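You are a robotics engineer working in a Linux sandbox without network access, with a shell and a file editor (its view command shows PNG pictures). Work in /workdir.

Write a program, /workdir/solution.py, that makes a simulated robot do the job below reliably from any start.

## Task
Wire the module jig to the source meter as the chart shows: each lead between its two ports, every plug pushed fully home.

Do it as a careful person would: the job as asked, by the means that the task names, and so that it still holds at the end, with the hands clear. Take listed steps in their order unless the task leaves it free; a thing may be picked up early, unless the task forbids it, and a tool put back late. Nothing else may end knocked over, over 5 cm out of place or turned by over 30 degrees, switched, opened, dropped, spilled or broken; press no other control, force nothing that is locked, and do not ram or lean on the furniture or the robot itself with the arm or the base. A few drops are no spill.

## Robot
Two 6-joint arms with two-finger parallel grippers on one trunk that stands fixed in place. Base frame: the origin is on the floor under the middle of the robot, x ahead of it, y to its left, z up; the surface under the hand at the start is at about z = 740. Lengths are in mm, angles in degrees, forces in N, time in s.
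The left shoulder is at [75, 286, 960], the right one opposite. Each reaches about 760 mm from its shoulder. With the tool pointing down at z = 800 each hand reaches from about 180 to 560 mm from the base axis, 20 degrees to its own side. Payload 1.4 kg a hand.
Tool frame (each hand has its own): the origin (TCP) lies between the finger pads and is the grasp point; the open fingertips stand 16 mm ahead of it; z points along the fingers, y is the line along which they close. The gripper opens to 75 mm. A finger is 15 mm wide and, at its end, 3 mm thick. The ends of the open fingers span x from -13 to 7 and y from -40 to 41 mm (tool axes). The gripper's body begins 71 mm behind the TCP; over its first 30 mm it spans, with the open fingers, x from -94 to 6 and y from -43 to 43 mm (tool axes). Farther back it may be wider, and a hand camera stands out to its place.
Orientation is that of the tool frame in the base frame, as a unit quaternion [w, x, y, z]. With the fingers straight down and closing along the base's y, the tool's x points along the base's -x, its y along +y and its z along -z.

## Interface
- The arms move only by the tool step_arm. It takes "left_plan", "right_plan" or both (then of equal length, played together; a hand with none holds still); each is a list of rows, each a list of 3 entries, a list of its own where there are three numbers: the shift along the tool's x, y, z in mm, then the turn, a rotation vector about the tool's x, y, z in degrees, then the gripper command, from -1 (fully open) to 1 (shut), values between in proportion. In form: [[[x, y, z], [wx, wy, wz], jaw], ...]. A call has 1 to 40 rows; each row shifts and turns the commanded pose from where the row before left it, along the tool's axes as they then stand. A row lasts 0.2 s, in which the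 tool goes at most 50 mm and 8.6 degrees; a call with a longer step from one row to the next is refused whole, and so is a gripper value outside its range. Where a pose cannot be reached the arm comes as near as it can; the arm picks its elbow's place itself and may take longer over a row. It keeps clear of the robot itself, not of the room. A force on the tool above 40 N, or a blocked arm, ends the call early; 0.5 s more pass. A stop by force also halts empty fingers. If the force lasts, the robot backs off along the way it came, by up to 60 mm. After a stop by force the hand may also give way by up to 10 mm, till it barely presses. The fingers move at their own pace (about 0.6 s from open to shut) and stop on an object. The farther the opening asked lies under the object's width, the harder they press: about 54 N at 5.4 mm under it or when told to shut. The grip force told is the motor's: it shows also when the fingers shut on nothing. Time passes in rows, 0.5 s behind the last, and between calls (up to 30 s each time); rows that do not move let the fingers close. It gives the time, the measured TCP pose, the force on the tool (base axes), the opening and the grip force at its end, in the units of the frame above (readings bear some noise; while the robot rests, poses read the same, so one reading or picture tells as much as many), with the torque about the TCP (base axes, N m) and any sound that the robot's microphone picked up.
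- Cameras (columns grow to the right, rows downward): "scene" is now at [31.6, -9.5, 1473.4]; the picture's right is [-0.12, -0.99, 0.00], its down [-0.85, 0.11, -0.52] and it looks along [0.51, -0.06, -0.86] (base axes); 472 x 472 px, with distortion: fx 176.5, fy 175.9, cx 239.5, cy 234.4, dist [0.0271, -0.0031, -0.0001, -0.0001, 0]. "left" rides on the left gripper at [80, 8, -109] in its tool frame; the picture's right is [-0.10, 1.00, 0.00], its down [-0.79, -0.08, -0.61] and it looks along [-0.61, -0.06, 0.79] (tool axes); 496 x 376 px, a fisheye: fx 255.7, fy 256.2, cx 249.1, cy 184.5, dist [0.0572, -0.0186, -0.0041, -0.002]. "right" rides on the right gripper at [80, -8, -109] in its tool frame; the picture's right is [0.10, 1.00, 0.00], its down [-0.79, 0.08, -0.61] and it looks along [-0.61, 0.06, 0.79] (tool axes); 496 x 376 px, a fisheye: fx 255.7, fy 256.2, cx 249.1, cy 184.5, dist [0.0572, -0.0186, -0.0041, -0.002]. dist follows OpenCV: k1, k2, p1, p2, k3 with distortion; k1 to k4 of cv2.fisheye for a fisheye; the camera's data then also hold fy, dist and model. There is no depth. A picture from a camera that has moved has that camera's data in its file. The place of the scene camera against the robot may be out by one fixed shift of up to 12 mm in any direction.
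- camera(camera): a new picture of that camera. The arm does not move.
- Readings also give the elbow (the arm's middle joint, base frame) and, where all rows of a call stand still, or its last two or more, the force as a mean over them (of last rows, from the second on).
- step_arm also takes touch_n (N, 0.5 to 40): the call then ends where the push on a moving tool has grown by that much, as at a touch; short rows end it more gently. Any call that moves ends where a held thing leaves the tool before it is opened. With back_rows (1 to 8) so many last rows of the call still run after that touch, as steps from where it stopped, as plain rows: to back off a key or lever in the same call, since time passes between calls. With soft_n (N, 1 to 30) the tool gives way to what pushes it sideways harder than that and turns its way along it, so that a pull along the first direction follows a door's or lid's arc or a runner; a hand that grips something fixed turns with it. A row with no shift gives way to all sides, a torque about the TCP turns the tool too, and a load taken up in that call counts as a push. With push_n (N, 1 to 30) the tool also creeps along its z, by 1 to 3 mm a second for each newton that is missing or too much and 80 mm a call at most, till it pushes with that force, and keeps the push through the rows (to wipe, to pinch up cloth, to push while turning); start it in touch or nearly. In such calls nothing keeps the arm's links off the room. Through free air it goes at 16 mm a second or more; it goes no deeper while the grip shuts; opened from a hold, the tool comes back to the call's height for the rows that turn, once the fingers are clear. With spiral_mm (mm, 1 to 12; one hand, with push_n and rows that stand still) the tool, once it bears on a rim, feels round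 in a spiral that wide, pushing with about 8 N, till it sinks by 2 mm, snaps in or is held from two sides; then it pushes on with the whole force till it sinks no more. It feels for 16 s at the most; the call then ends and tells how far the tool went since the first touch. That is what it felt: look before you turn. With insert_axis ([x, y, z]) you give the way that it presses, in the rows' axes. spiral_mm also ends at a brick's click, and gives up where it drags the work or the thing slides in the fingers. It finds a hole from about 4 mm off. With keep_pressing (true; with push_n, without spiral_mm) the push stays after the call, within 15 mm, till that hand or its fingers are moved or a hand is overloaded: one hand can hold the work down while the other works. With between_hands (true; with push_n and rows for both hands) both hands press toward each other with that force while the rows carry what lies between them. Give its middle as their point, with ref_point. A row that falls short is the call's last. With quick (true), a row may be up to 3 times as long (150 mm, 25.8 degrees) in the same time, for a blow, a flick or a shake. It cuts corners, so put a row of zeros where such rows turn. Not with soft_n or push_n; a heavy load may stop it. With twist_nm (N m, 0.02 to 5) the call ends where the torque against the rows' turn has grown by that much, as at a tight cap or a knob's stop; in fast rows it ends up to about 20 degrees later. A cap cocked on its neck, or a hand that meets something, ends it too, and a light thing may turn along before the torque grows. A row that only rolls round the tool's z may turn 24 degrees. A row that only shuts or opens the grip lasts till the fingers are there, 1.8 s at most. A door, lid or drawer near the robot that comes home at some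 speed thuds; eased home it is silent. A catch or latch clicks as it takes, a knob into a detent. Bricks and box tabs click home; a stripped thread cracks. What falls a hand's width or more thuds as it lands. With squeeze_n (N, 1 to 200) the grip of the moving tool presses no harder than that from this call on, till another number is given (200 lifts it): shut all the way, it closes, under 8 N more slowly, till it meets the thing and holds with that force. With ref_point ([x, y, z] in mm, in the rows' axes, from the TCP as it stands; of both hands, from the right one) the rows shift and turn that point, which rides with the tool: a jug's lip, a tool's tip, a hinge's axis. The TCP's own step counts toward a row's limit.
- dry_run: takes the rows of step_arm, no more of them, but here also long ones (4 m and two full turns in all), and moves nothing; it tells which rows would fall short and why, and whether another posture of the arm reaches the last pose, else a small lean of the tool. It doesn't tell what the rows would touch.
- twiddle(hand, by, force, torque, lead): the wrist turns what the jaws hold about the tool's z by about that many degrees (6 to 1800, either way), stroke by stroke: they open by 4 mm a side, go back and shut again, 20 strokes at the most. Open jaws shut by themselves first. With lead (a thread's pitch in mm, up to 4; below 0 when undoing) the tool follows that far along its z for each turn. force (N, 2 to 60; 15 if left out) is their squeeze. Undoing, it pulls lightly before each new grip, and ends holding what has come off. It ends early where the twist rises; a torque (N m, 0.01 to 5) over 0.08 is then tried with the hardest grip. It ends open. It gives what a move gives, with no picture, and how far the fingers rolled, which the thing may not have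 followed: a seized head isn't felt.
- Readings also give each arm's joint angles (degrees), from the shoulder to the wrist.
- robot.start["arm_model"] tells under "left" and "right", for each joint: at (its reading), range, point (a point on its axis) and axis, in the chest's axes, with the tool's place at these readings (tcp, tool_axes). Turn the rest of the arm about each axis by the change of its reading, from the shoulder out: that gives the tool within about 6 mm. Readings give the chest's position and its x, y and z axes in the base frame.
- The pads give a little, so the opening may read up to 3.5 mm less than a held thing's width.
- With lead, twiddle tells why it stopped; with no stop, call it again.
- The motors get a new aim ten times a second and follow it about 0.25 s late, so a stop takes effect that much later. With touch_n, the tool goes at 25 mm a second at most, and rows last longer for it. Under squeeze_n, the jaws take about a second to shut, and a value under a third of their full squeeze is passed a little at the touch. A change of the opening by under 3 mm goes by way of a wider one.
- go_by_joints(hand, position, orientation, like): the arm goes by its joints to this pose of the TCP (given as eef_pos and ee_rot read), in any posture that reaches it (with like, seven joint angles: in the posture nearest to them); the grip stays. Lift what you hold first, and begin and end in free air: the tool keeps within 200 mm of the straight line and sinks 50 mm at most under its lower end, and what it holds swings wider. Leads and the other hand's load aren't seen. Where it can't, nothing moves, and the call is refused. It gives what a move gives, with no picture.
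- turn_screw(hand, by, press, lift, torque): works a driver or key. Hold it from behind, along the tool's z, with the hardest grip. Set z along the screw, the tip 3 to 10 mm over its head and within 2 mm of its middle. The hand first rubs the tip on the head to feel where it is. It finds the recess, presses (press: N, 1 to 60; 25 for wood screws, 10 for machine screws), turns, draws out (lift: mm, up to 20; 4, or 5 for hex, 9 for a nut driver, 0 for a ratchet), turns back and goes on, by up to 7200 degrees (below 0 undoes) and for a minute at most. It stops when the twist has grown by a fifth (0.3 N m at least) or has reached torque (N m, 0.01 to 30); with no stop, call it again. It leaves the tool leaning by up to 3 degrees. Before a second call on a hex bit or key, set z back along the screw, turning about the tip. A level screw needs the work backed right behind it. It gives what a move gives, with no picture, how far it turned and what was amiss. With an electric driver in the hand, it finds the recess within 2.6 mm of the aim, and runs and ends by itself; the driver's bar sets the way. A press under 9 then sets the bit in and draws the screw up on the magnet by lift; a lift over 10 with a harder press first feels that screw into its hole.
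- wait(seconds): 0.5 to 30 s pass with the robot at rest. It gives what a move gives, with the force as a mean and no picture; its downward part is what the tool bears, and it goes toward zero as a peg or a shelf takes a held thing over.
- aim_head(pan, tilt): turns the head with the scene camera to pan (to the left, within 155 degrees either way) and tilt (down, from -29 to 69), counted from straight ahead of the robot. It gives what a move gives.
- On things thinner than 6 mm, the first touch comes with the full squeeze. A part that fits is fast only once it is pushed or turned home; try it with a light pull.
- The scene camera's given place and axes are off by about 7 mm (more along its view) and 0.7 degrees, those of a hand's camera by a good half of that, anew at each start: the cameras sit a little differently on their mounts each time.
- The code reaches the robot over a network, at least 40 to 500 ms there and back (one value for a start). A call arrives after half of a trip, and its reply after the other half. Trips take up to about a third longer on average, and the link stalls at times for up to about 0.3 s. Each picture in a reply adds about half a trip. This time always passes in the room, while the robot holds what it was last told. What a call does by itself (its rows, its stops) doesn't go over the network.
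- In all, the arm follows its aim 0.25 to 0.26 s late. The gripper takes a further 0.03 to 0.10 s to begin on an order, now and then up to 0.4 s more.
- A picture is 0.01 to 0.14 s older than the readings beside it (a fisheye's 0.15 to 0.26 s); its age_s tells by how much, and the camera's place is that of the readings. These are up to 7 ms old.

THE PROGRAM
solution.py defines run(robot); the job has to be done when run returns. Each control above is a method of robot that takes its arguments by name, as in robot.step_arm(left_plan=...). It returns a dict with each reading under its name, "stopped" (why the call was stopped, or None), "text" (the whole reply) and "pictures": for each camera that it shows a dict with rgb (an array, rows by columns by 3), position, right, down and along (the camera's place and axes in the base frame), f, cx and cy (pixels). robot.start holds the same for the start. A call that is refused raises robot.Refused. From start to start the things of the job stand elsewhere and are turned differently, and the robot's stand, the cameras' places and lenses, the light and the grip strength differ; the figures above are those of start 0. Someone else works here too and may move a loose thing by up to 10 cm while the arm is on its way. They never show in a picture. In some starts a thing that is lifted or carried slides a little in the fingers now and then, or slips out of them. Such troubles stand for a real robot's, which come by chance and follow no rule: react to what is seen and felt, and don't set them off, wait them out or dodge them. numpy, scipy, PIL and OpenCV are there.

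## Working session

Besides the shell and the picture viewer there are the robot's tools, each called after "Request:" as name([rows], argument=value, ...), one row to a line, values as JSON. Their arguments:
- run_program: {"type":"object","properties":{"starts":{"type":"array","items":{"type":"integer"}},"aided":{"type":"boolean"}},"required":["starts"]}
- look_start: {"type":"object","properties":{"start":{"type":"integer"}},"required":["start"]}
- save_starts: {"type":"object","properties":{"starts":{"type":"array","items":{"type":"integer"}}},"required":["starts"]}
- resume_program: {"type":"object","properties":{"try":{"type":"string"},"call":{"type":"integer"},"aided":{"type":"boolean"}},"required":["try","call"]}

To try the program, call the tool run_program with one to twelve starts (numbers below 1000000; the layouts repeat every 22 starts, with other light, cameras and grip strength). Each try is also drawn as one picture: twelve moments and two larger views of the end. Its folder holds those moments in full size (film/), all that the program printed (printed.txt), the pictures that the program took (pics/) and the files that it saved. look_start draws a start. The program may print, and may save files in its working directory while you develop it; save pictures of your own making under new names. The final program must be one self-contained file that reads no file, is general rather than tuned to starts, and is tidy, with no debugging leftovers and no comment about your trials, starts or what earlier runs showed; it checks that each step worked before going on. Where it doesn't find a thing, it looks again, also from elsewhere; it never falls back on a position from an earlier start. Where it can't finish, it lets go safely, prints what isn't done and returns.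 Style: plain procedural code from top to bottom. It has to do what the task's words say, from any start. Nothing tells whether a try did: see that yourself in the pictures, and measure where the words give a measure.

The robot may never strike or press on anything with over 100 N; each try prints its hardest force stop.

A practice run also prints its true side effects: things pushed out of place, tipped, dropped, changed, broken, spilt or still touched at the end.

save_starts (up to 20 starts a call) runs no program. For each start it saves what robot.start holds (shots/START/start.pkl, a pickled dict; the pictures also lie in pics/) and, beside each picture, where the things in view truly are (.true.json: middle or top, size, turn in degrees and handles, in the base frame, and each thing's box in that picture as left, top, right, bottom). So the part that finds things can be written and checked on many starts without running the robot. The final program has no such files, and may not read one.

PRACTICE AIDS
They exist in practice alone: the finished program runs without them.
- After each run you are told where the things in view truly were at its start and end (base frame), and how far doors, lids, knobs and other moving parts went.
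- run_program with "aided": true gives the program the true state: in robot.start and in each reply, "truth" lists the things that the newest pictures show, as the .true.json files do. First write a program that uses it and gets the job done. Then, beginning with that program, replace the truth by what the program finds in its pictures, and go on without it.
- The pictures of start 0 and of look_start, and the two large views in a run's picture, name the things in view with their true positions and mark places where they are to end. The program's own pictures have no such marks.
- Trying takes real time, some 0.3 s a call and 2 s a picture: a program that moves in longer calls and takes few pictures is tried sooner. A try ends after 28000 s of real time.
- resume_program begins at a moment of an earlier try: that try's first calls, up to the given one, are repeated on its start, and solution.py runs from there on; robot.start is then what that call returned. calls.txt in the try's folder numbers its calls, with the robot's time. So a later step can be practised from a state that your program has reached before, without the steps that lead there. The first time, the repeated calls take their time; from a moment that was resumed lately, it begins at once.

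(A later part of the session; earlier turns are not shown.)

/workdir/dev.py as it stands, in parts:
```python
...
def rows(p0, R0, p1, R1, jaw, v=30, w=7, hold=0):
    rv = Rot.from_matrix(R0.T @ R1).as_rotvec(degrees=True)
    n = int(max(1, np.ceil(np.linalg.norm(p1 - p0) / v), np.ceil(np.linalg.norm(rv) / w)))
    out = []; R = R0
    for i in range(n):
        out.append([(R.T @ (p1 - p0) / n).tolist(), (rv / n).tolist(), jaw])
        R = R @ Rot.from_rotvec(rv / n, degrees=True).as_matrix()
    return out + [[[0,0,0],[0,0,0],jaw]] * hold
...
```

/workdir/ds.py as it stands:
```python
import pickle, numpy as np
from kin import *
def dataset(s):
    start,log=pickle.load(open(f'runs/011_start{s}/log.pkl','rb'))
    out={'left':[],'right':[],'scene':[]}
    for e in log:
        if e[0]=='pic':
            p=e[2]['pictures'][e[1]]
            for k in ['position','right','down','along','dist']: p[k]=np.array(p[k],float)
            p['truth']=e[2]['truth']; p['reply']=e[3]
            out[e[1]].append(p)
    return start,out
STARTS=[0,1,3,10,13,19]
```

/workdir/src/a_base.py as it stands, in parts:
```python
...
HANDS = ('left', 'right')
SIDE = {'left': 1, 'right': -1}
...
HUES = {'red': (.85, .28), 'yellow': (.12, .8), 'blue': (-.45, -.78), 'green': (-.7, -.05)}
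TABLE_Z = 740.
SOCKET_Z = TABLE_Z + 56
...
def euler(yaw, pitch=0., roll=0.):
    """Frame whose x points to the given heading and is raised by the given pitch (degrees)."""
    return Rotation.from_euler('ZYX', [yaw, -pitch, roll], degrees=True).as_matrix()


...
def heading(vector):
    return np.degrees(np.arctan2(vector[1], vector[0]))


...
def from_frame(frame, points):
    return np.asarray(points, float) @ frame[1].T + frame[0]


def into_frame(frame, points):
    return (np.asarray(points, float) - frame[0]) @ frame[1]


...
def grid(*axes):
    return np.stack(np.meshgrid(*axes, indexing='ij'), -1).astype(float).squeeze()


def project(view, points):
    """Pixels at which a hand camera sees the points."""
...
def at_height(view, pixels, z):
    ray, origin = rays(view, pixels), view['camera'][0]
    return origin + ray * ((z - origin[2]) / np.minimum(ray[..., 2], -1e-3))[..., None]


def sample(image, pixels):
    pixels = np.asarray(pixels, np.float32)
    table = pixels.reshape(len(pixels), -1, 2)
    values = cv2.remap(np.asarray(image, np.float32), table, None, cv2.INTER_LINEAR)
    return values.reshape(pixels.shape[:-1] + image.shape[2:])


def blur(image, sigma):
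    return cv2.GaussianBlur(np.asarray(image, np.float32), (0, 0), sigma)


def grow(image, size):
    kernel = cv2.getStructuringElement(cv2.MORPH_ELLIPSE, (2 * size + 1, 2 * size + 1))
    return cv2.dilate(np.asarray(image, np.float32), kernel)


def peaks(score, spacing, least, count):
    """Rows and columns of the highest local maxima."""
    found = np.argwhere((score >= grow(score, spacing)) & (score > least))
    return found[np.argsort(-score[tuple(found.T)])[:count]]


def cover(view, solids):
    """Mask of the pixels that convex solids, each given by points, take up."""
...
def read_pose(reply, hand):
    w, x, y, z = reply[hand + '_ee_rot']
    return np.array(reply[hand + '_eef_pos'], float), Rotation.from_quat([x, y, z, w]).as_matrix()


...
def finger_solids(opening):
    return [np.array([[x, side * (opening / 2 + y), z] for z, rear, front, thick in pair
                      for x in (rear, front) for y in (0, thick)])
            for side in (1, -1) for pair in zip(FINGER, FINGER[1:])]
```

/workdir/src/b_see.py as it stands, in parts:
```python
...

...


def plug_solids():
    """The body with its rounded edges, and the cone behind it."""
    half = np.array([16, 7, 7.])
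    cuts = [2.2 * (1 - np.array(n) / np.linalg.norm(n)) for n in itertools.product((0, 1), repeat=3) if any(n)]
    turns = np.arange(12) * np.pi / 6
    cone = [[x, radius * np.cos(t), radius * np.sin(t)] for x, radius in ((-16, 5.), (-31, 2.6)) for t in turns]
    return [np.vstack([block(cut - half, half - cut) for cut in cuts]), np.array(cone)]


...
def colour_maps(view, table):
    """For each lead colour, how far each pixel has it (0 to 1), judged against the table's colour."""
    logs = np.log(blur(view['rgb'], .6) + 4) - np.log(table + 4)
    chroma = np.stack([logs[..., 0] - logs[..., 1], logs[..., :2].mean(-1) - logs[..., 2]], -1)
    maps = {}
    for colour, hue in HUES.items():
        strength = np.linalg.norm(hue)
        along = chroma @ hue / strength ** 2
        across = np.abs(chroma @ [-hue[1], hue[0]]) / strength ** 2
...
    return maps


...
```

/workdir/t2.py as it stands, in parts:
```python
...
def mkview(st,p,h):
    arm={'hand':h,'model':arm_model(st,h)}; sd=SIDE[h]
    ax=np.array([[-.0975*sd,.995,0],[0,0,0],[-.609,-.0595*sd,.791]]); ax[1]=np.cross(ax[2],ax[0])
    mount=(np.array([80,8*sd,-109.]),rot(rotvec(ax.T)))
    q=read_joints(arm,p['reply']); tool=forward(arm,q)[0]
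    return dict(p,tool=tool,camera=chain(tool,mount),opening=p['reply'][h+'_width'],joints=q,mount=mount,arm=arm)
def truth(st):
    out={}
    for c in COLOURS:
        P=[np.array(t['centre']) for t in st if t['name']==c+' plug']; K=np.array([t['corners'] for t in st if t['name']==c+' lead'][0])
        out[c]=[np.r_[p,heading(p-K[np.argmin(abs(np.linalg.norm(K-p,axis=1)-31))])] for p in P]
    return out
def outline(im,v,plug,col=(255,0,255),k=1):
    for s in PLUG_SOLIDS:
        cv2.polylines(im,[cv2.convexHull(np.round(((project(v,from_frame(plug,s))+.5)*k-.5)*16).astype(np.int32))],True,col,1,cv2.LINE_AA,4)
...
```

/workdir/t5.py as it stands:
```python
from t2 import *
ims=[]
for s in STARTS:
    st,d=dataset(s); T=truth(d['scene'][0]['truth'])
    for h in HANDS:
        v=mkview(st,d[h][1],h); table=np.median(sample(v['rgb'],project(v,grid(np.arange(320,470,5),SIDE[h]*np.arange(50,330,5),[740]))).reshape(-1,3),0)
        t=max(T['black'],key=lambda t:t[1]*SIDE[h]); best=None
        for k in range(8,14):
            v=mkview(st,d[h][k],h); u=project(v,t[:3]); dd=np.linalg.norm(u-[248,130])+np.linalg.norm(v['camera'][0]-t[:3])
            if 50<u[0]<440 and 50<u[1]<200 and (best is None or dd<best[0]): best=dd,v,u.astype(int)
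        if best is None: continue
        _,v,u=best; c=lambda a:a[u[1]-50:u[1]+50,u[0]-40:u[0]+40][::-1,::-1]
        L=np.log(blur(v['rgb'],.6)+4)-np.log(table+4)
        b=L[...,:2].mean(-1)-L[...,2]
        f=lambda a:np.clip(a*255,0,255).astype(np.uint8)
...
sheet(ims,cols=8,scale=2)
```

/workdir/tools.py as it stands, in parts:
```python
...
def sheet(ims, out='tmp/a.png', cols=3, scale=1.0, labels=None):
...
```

View /workdir/tmp/a.png

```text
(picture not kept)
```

```bash
cd /workdir && ls src && grep -n "^DEAD_BAND\|^DROOP\|^FINGER" src/a_base.py && python - <<'E'
s=open('src/b_see.py').read()
a=s.index("        least = .42 if"); b=s.index("    return maps")
s=s[:a]+'''        least = .36 if colour == 'blue' else .24
        maps[colour] = ramp(along - np.maximum(across - .25, 0), least, least + .24)
    light = logs[..., :2].mean(-1)
    maps['black'] = (ramp(.06 * light - chroma[..., 1], .04, .12) * ramp(-light, .1, .3)
                     * ramp(np.abs(chroma[..., 0] + .03), .18, .1))
'''+s[b:]
s=s.replace('def plug_solids','''def ramp(values, low, high):
    return np.clip((values - low) / (high - low), 0, 1)


def plug_solids''')
open('src/b_see.py','w').write(s)
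E
sed -i "s/ims+=\[c(v\['rgb'\]),cv2.apply.*/ims+=[c(v['rgb']),f(c(colour_maps(v,table)['black']))]/" t5.py && python t5.py && python t2.py | sed 's/np.float64//g; s/array//g' | grep 'blue\|black' | cut -c1-110 | paste - - ; python t5.py
```

```text
a_base.py
b_see.py
25:DEAD_BAND = np.radians([.38, 1.1, .9, .85, .72, .75])        # how far friction lets each joint trail its command
26:DROOP = np.radians([0, -.14, -.12, 0, 0, 0])
28:FINGERTIP = np.array([0., 0, 16])
30:FINGER = [(16, 5, -5, 3), (-10, 6, -24, 7), (-50, 7, -76, 24), (-71, 7, -94, 24)]
0 left blue [((0.74), ([37.8, -1.7]), 3)]	0 left black [((0.84), ([22. , -8.7]), 0), ((0.53), ([-32.1,  92.1]), -168), ((0.36), ([-35.9, -49.8]), -55), 
0 right blue [((0.7), ([14.4,  4. ]), 4)]	0 right black [((0.6), ([13.9, -0.8]), 4)]
1 left blue [((0.79), ([ 17.9, -10.2]), -2)]	1 left black [((0.86), ([14.3, -9.4]), -1)]
1 right blue [((0.88), ([23.1, 21.3]), 1)]	1 right black [((0.85), ([26.2, 15.9]), 3)]
3 left blue [((0.76), ([ -4.2, -11. ]), 0)]	3 left black [((0.59), ([-0.9, -8.3]), -1), ((-0.46), ([-49.5, -58.1]), -166)]
3 right blue [((0.78), ([-0.4, 12.1]), -3)]	3 right black [((0.6), ([-6.6, 12.6]), -2)]
10 left blue [((0.76), ([40.2, -5.4]), -3)]	10 left black [((0.89), ([26.6, -2.9]), -2)]
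10 right blue [((0.76), ([13.4, -0. ]), 1)]	10 right black [((0.83), ([20.5, -2.3]), 3)]
13 left blue [((0.71), ([-9.8,  6. ]), -1)]	13 right blue [((0.81), ([0.5, 8.3]), 1)]
19 left blue [((0.81), ([ 5.6, -8.3]), 2)]	19 left black [((0.9), ([ 16.2, -10.6]), 3), ((-0.22), ([-30. ,  42.2]), 177), ((-0.27), ([-19.3, -41.2]), -17
19 right blue [((0.62), ([-22.7, -19.5]), -1)]	19 right black [((0.39), ([-23.5, -18.6]), 2)]
```

View /workdir/tmp/a.png

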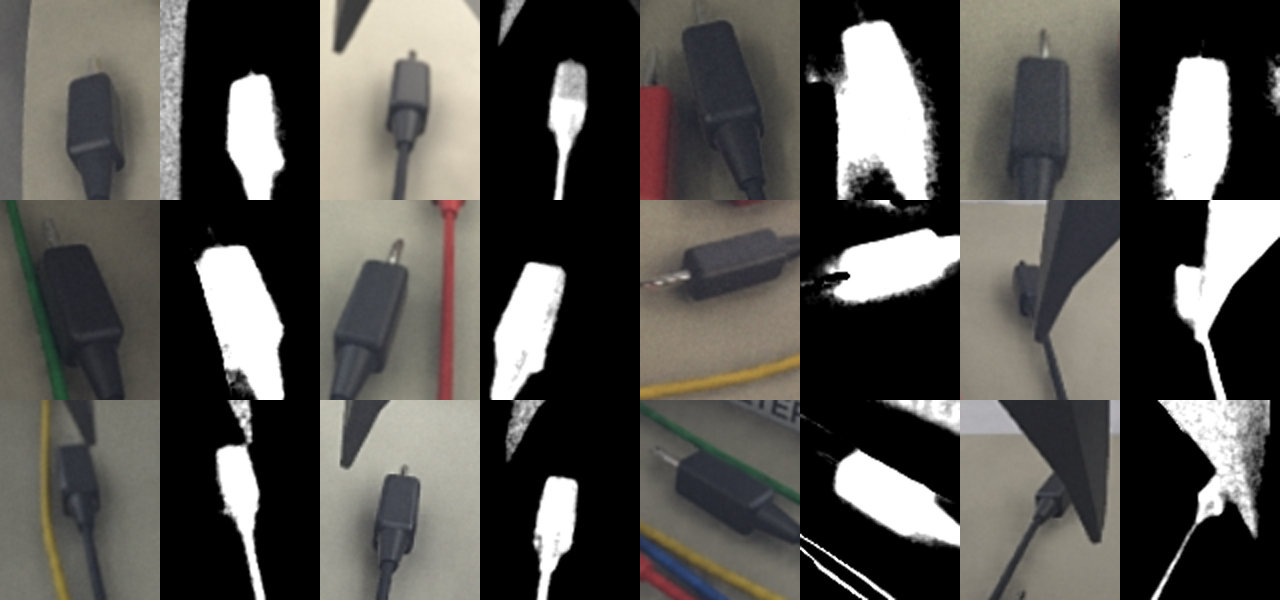

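```bash
cd /workdir && cat > src/b_see.py <<'E'
from a_base import *
# ---------------------------------------------------------------- seeing plugs

def block(low, high):
    return np.array(list(itertools.product(*zip(low, high))), float)


def ramp(values, low, high):
    return np.clip((values - low) / (high - low), 0, 1)


def plug_solids():
    """The body with its rounded edges, and the cone behind it."""
    half = np.array([16, 7, 7.])
    cuts = [2.2 * (1 - np.array(n) / np.linalg.norm(n)) for n in itertools.product((0, 1), repeat=3) if any(n)]
    turns = np.arange(12) * np.pi / 6
    cone = [[x, radius * np.cos(t), radius * np.sin(t)] for x, radius in ((-16, 5.), (-31, 2.8)) for t in turns]
    return [np.vstack([block(cut - half, half - cut) for cut in cuts]), np.array(cone)]


PLUG_SOLIDS = plug_solids()


def open_pixels(view):
    """Mask of what neither the gripper nor the rim of the lens hides."""
    solids = finger_solids(view['opening']) + [block((-94, y, -100), (14, y + 23, -56)) for y in (-46, -23, 0, 23)]
    hidden = grow(cover(view, [from_frame(view['tool'], s) for s in solids]), 1) > 0
    pixels = grid(*map(np.arange, hidden.shape))
    return ~hidden & (np.linalg.norm(pixels - [view['cy'], view['cx']], axis=-1) < 1.06 * view['f'])


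def colour_maps(view, table):
    """For each lead colour, how strongly each pixel has it (0 to 1), judged against the table's colour."""
    logs = np.log(blur(view['rgb'], .6) + 4) - np.log(table + 4)
    light = logs[..., :2].mean(-1)
    chroma = np.stack([logs[..., 0] - logs[..., 1], light - logs[..., 2]], -1)
    maps = {'black': ramp(-chroma[..., 1], 0, .25) * ramp(-light, .08, .28) * ramp(abs(chroma[..., 0] + .03), .18, .1)}
    for colour, hue in HUES.items():
        along, across = chroma @ hue / np.dot(hue, hue), abs(chroma @ [-hue[1], hue[0]]) / np.dot(hue, hue)
        maps[colour] = ramp(along - np.maximum(across - .25, 0), .2 if colour == 'blue' else 0, .85)
    return maps


def outline_distance(view, plug, pixels):
    """How many pixels outside the image of a plug at that pose each pixel lies."""
    distance = np.inf
    for solid in PLUG_SOLIDS:
        points = project(view, from_frame(plug, solid))
        hull = points[cv2.convexHull(points.astype(np.float32), returnPoints=False)[:, 0]]
        edges = np.roll(hull, -1, 0) - hull
        normals = np.c_[edges[:, 1], -edges[:, 0]] / (np.linalg.norm(edges, axis=1)[:, None] + 1e-9)
        distance = np.minimum(distance, (pixels @ normals.T - (normals * hull).sum(1)).max(1))
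    return distance


def silhouette(view, plug, pixels):
    return ramp(outline_distance(view, plug, pixels), 1, -1)


def window(view, points, margin):
    """The open pixels around the image of the points, as columns and rows."""
    seen = project(view, points)
    low = np.maximum(seen.min(0) - margin, 0).astype(int)
    high = np.maximum(seen.max(0) + margin + 1, 0).astype(int)
    return np.argwhere(view['open'][low[1]:high[1], low[0]:high[0]])[:, ::-1] + low


def around_plug(view, plug, margin):
    return window(view, from_frame(plug, np.vstack(PLUG_SOLIDS)), margin)


def coloured(view, colour, pixels):
    return ramp(view[colour][pixels[:, 1], pixels[:, 0]], .26, .5)


def match(view, colour, plug):
    """Near 1 where the colour fills the plug's image and ends at its outline."""
    pixels = around_plug(view, plug, 6)
    distance, seen = outline_distance(view, plug, pixels), coloured(view, colour, pixels)
    inside, outside = distance < 0, (distance > 1.5) & (distance < 5)
    return seen[inside].sum() / (inside.sum() + 8) - .6 * seen[outside].sum() / (outside.sum() + 1)


def solve(misfit, start, **options):
    return start + least_squares(lambda change: misfit(start + change), np.zeros(len(start)), x_scale=1., **options).x


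def fit_area(view, colour, pose_of, guess, spread):
    """Coarse fit of a plug's pose parameters to the coloured area."""
    found = guess = np.array(guess, float)
    for _ in range(2):
        pixels = around_plug(view, pose_of(found), 8)
        seen = coloured(view, colour, pixels)
        found = solve(lambda v: np.r_[silhouette(view, pose_of(v), pixels) - seen, (v - guess) / spread], found,
                      method='lm', ftol=1e-3, max_nfev=50)
    return found


def edge_points(view, colour, plug, reach):
    """Where the colour falls off most sharply near the plug's outline, and how much each such point counts."""
    pixels = around_plug(view, plug, 1).astype(float)
    pixels = pixels[abs(outline_distance(view, plug, pixels)) < .5]
    if not len(pixels):
        return pixels, np.zeros(0)
    normals = np.stack([outline_distance(view, plug, pixels + d) - outline_distance(view, plug, pixels - d)
                        for d in np.eye(2)], -1)
    normals /= np.linalg.norm(normals, axis=1)[:, None] + 1e-9
    steps = np.arange(-reach - 1, reach + 1.1, .25)
    probes = pixels[:, None] + steps[:, None] * normals[:, None]
    values, visible = sample(view[colour], probes), sample(view['open'], probes) > .9
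    drops = (values[:, :-8] - values[:, 8:]) * visible[:, :-8] * visible[:, 8:]
    best, each = drops.argmax(1), np.arange(len(pixels))
    whole = (best > 0) & (drops[each, best - 1] > 0) & (np.pad(drops, ((0, 0), (0, 1)))[each, best + 1] > 0)
    return probes[each, best + 4], whole * ramp(drops[each, best], .08, .3)


def fit_edges(views, colour, pose_of, start, guess, spread):
    """Fine fit of a plug's pose parameters to its edges in the views."""
    found = np.array(start, float)
    for reach in (5, 3, 2):
        edges = [edge_points(view, colour, pose_of(found), reach) for view in views]

        def misfit(values):
            gaps = np.concatenate([weights * outline_distance(view, pose_of(values), points)
                                   for view, (points, weights) in zip(views, edges)])
            return np.r_[.6 * gaps / (1 + gaps ** 2) ** .35, (values - guess) / spread]

        found = solve(misfit, found, method='lm', ftol=1e-3, max_nfev=60)
    return found


def lying(place):
    """Pose of a plug from its x, y, z and heading."""
    return np.array(place[:3], float), euler(place[3])


def find_plugs(view, colour, xs, ys, z=TABLE_Z + 7):
    """Plugs of one colour that lie within a stretch of the table, as (match, place), the best first."""
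    ground = grid(np.arange(*xs, 2.), np.arange(*ys, 2.), [z])
    thick = blur(sample(ramp(view[colour], .26, .6) * view['open'], project(view, ground)), 2.5)
    found = []
    for cell in peaks(thick, 9, .5, 5):
        spot = ground[tuple(cell)]
        yaw = max(range(0, 360, 20), key=lambda a: match(view, colour, lying((*spot, a))))
        places = [fit_area(view, colour, lying, (*spot, a), (30, 30, .2, 90)) for a in (yaw, yaw + 180)]
        places = [fit_edges([view], colour, lying, p, p, (10, 10, .2, 30)) for p in places]
        found.append(max(((match(view, colour, lying(p)), p) for p in places), key=lambda f: f[0]))
    return sorted(found, key=lambda f: -f[0])


# ---------------------------------------------------------------- seeing sockets

def ring_scores(view, hand, box, ys, zs):
    """A fine grid of points on a box's face, and how much each looks like the middle of a socket."""
    points = from_frame(box, grid([0], np.arange(*ys, .5), np.arange(*zs, .5)))
    face = sample(view['rgb'].min(2), project(view, points))
    radius = np.linalg.norm(grid(np.arange(-23, 24), np.arange(-23, 24)), axis=-1) / 2
    ring = radius > 8 if hand == 'left' else (radius < 8) & (radius > 2.8)
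    return points[23:-23, 23:-23], cv2.matchTemplate(face, blur(ring, 2), cv2.TM_CCOEFF_NORMED)


def find_socket_row(view, hand):
    """Pixels of the five sockets of the hand's box, from left to right, or None."""
    best, row = .55, None
    for x in (480, 530, 580):
        plane = np.array([x, SIDE[hand] * 170, SOCKET_Z]), np.eye(3)
        points, score = ring_scores(view, hand, plane, (-220, 220), (-70, 70))
        cells = peaks(score * (sample(view['open'], project(view, points)) > .9), 12, .5, 20)
        if len(cells) < 5:
            continue
        pixels, scores = project(view, points[tuple(cells.T)]), score[tuple(cells.T)]
        places = at_height(view, pixels, SOCKET_Z)
        for first, last in itertools.permutations(places, 2):
            span = first - last
            if not 125 < span[1] < 200 or abs(span[0]) > 70:
                continue
            gaps = np.linalg.norm(project(view, np.linspace(first, last, 5))[:, None] - pixels, axis=-1)
            merit = scores[gaps.argmin(1)].mean()
            if gaps.min(1).max() < 2.5 and merit > best:
                best, row = merit, pixels[gaps.argmin(1)]
    return row
E
cat > t6.py <<'E'
from t2 import *
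ims=[]
for s in STARTS:
    st,d=dataset(s); T=truth(d['scene'][0]['truth'])
    for h in HANDS:
        v=mkview(st,d[h][1],h); table=np.median(sample(v['rgb'],project(v,grid(np.arange(320,470,5),SIDE[h]*np.arange(50,330,5),[740]))).reshape(-1,3),0)
        for col in ('black','blue','yellow'):
            t=max(T[col],key=lambda t:t[1]*SIDE[h]); best=None
            for k in range(8,14):
                v=mkview(st,d[h][k],h); u=project(v,t[:3]); dd=np.linalg.norm(u-[248,130])+np.linalg.norm(v['camera'][0]-t[:3])
                if 50<u[0]<440 and 50<u[1]<200 and (best is None or dd<best[0]): best=dd,v,u.astype(int)
            if best is None: continue
            _,v,u=best; v['open']=open_pixels(v); v.update(colour_maps(v,table)); t0=time.time()
            f=find_plugs(v,col,(t[0]-40,t[0]+40),(t[1]-50,t[1]+50))
            im=cv2.resize(v['rgb'],None,fx=2,fy=2,interpolation=cv2.INTER_CUBIC)
            if f:
                p=fit_edges([v],col,lying,f[0][1],f[0][1],(30,30,10,30)); outline(im,v,lying(p),k=2); print(round(f[0][0],2),round(match(v,col,lying(p)),2),round(time.time()-t0,2),end=' | ')
            ims.append(im[2*u[1]-100:2*u[1]+100,2*u[0]-80:2*u[0]+80][::-1,::-1])
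sheet(ims,cols=9)
E
python t6.py
```

```text
0.92 0.94 0.45 | 0.55 0.54 0.14 | 0.96 0.96 0.23 | 0.86 0.88 0.16 | 0.95 0.95 0.16 | 0.94 0.94 0.19 | 0.64 0.64 0.28 | 0.93 0.93 0.12 | 0.88 0.89 0.1 | 0.83 0.84 0.32 | 0.97 0.96 0.19 | 0.91 0.89 0.24 | 0.9 0.92 0.31 | 0.84 0.93 0.11 | 0.92 0.95 0.16 | 0.84 0.94 0.24 | 0.9 0.96 0.24 | 0.86 0.95 0.15 | 0.87 0.87 0.2 | 0.93 0.93 0.15 | 0.86 0.91 0.16 | 0.9 0.9 0.09 | 0.95 0.95 0.21 | 0.92 0.89 0.17 | 0.92 0.92 0.12 | 0.94 0.96 0.14 | 0.82 0.81 0.1 | 0.92 0.94 0.14 | 0.91 0.95 0.1 | 0.88 0.88 0.25 | 0.97 0.96 0.26 | 0.93 0.94 0.09 | 0.83 0.83 0.1 | 0.94 0.95 0.18 | 0.87 0.9 0.11 | 
```

View /workdir/tmp/a.png

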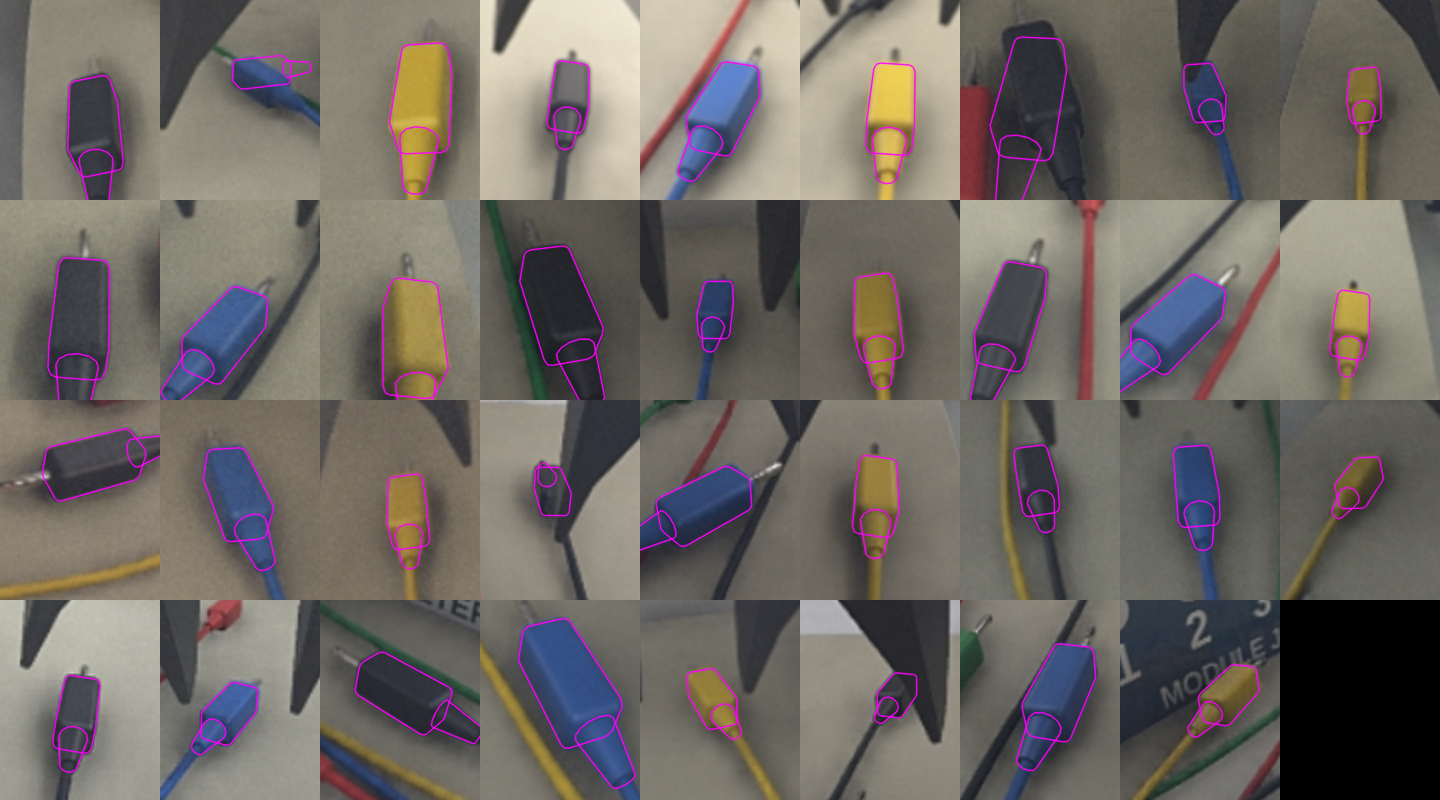

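```bash
cd /workdir && python - <<'E'
from t2 import *
np.set_printoptions(precision=2)
for s,h in [(3,'right'),(19,'right'),(0,'left')]:
    st,d=dataset(s)
    for k in (0,1,2,5,6,10):
        p=d[h][k]; T=read_pose(p['reply'],h); print(s,h,k,p['reply']['time'],T[0],into_frame(T,p['position']),T[1].T@p['along'])
    p=st['pictures'][h]; T=read_pose(st,h); print('start',into_frame(T,p['position']))
print(d[h][5]['reply']['text'][:900]); print(d[h][5]['reply'].keys())
E
```

```text
3 right 0 37.5 [ 318.6 -200.9  977.4] [  80.57   -6.51 -108.98] [-0.61  0.06  0.79]
3 right 1 39.0 [ 319.  -200.1  980.6] [  80.32   -6.76 -108.86] [-0.61  0.06  0.79]
3 right 2 41.0 [ 400.8 -180.6  927.2] [  80.53   -6.95 -109.17] [-0.61  0.06  0.79]
3 right 5 47.5 [ 429.4 -170.1  814.9] [  80.56   -6.72 -108.62] [-0.61  0.06  0.79]
3 right 6 49.4 [ 429.2 -100.6  814.3] [  80.46   -6.36 -109.34] [-0.61  0.06  0.79]
3 right 10 58.8 [ 399.7 -250.9  860.4] [  81.33   -7.8  -109.5 ] [-0.61  0.06  0.79]
start [  80.77   -6.26 -108.75]
19 right 0 39.6 [ 318.  -201.3  975. ] [  80.41   -6.85 -109.04] [-0.61  0.06  0.79]
19 right 1 41.2 [ 317.2 -201.9  975.5] [  80.3    -6.58 -108.99] [-0.61  0.06  0.79]
19 right 2 43.4 [ 398.8 -181.7  926.7] [  80.24   -6.47 -109.13] [-0.61  0.06  0.79]
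19 right 5 50.1 [ 427.9 -171.6  813.4] [  80.3    -6.67 -108.96] [-0.61  0.06  0.79]
19 right 6 52.1 [426.5 -99.7 812.8] [  80.32   -6.79 -108.99] [-0.61  0.06  0.79]
19 right 10 62.2 [ 398.1 -251.3  858.7] [  81.57   -8.09 -109.39] [-0.61  0.06  0.79]
start [  80.57   -6.63 -108.78]
0 left 0 6.7 [320.5 200.3 977.8] [  79.91    7.66 -109.65] [-0.61 -0.06  0.79]
0 left 1 8.5 [317.4 201.2 981.5] [  79.87    7.79 -109.27] [-0.61 -0.06  0.79]
0 left 2 10.9 [399.  183.2 927.3] [  79.85    8.17 -109.03] [-0.61 -0.06  0.79]
0 left 5 18.1 [428.3 170.6 813.5] [  79.96    7.76 -109.21] [-0.61 -0.06  0.79]
0 left 6 20.3 [429.  100.8 814. ] [  79.92    8.03 -109.24] [-0.61 -0.06  0.79]
0 left 10 31.2 [397.8 252.4 859.3] [  79.92    7.46 -109.33] [-0.61 -0.06  0.79]
start [  79.87    8.34 -109.12]
time: 18.1
left_eef_pos: [428.3, 170.6, 813.5]
left_ee_rot: [0.256, 0.006, 0.967, -0.004]
left_force: [-3.9, 0.4, 0.0]
left_mean force: [-3.16, 0.34, 0.39]
left_moment: [0.01, 0.04, 0.04]
left_width: 75.0
left_finger_force: 0.1
left_joint angles: [21.6, 21.9, 0.0, 121.2, 8.7, 99.9, 18.4]
left_elbow: [169.9, 256.0, 1205.0]
right_eef_pos: [269.9, -299.1, 992.4]
right_ee_rot: [0.093, -0.005, 0.996, 0.003]
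right_force: [2.0, 0.8, 1.5]
right_mean force: [2.03, 0.84, 1.45]
right_moment: [-0.03, 0.01, -0.07]
right_width: 75.0
right_finger_force: 0.1
right_joint angles: [0.0, -13.8, 0.0, 113.0, 70.1, 89.7, -0.4]
right_elbow: [16.9, -300.0, 1215.9]
left joints allow a turn about the tool's z of: [140.0, -100.0]
chest position: [0.1, -0.0, 960.0]
chest axes: [[1.0, 0.0, 0.0], [0.0, 1.0, 0.0], [0.0, 0.0, 1.0]]
head pan, tilt: [-7.0, 59.0]
dict_keys(['stopped', 'text', 'time', 'left_eef_pos', 'left_ee_rot', 'left_force', 'left_mean force', 'left_moment', 'left_width', 'left_finger_force', 'left_joint angles', 'left_elbow', 'right_eef_pos', 'right_ee_rot', 'right_force', 'right_mean force', 'right_moment', 'right_width', 'right_finger_force', 'right_joint angles', 'right_elbow', "left joints allow a turn about the tool's z of", 'chest position', 'chest axes', 'head pan, tilt', 'truth', 'pictures'])
```

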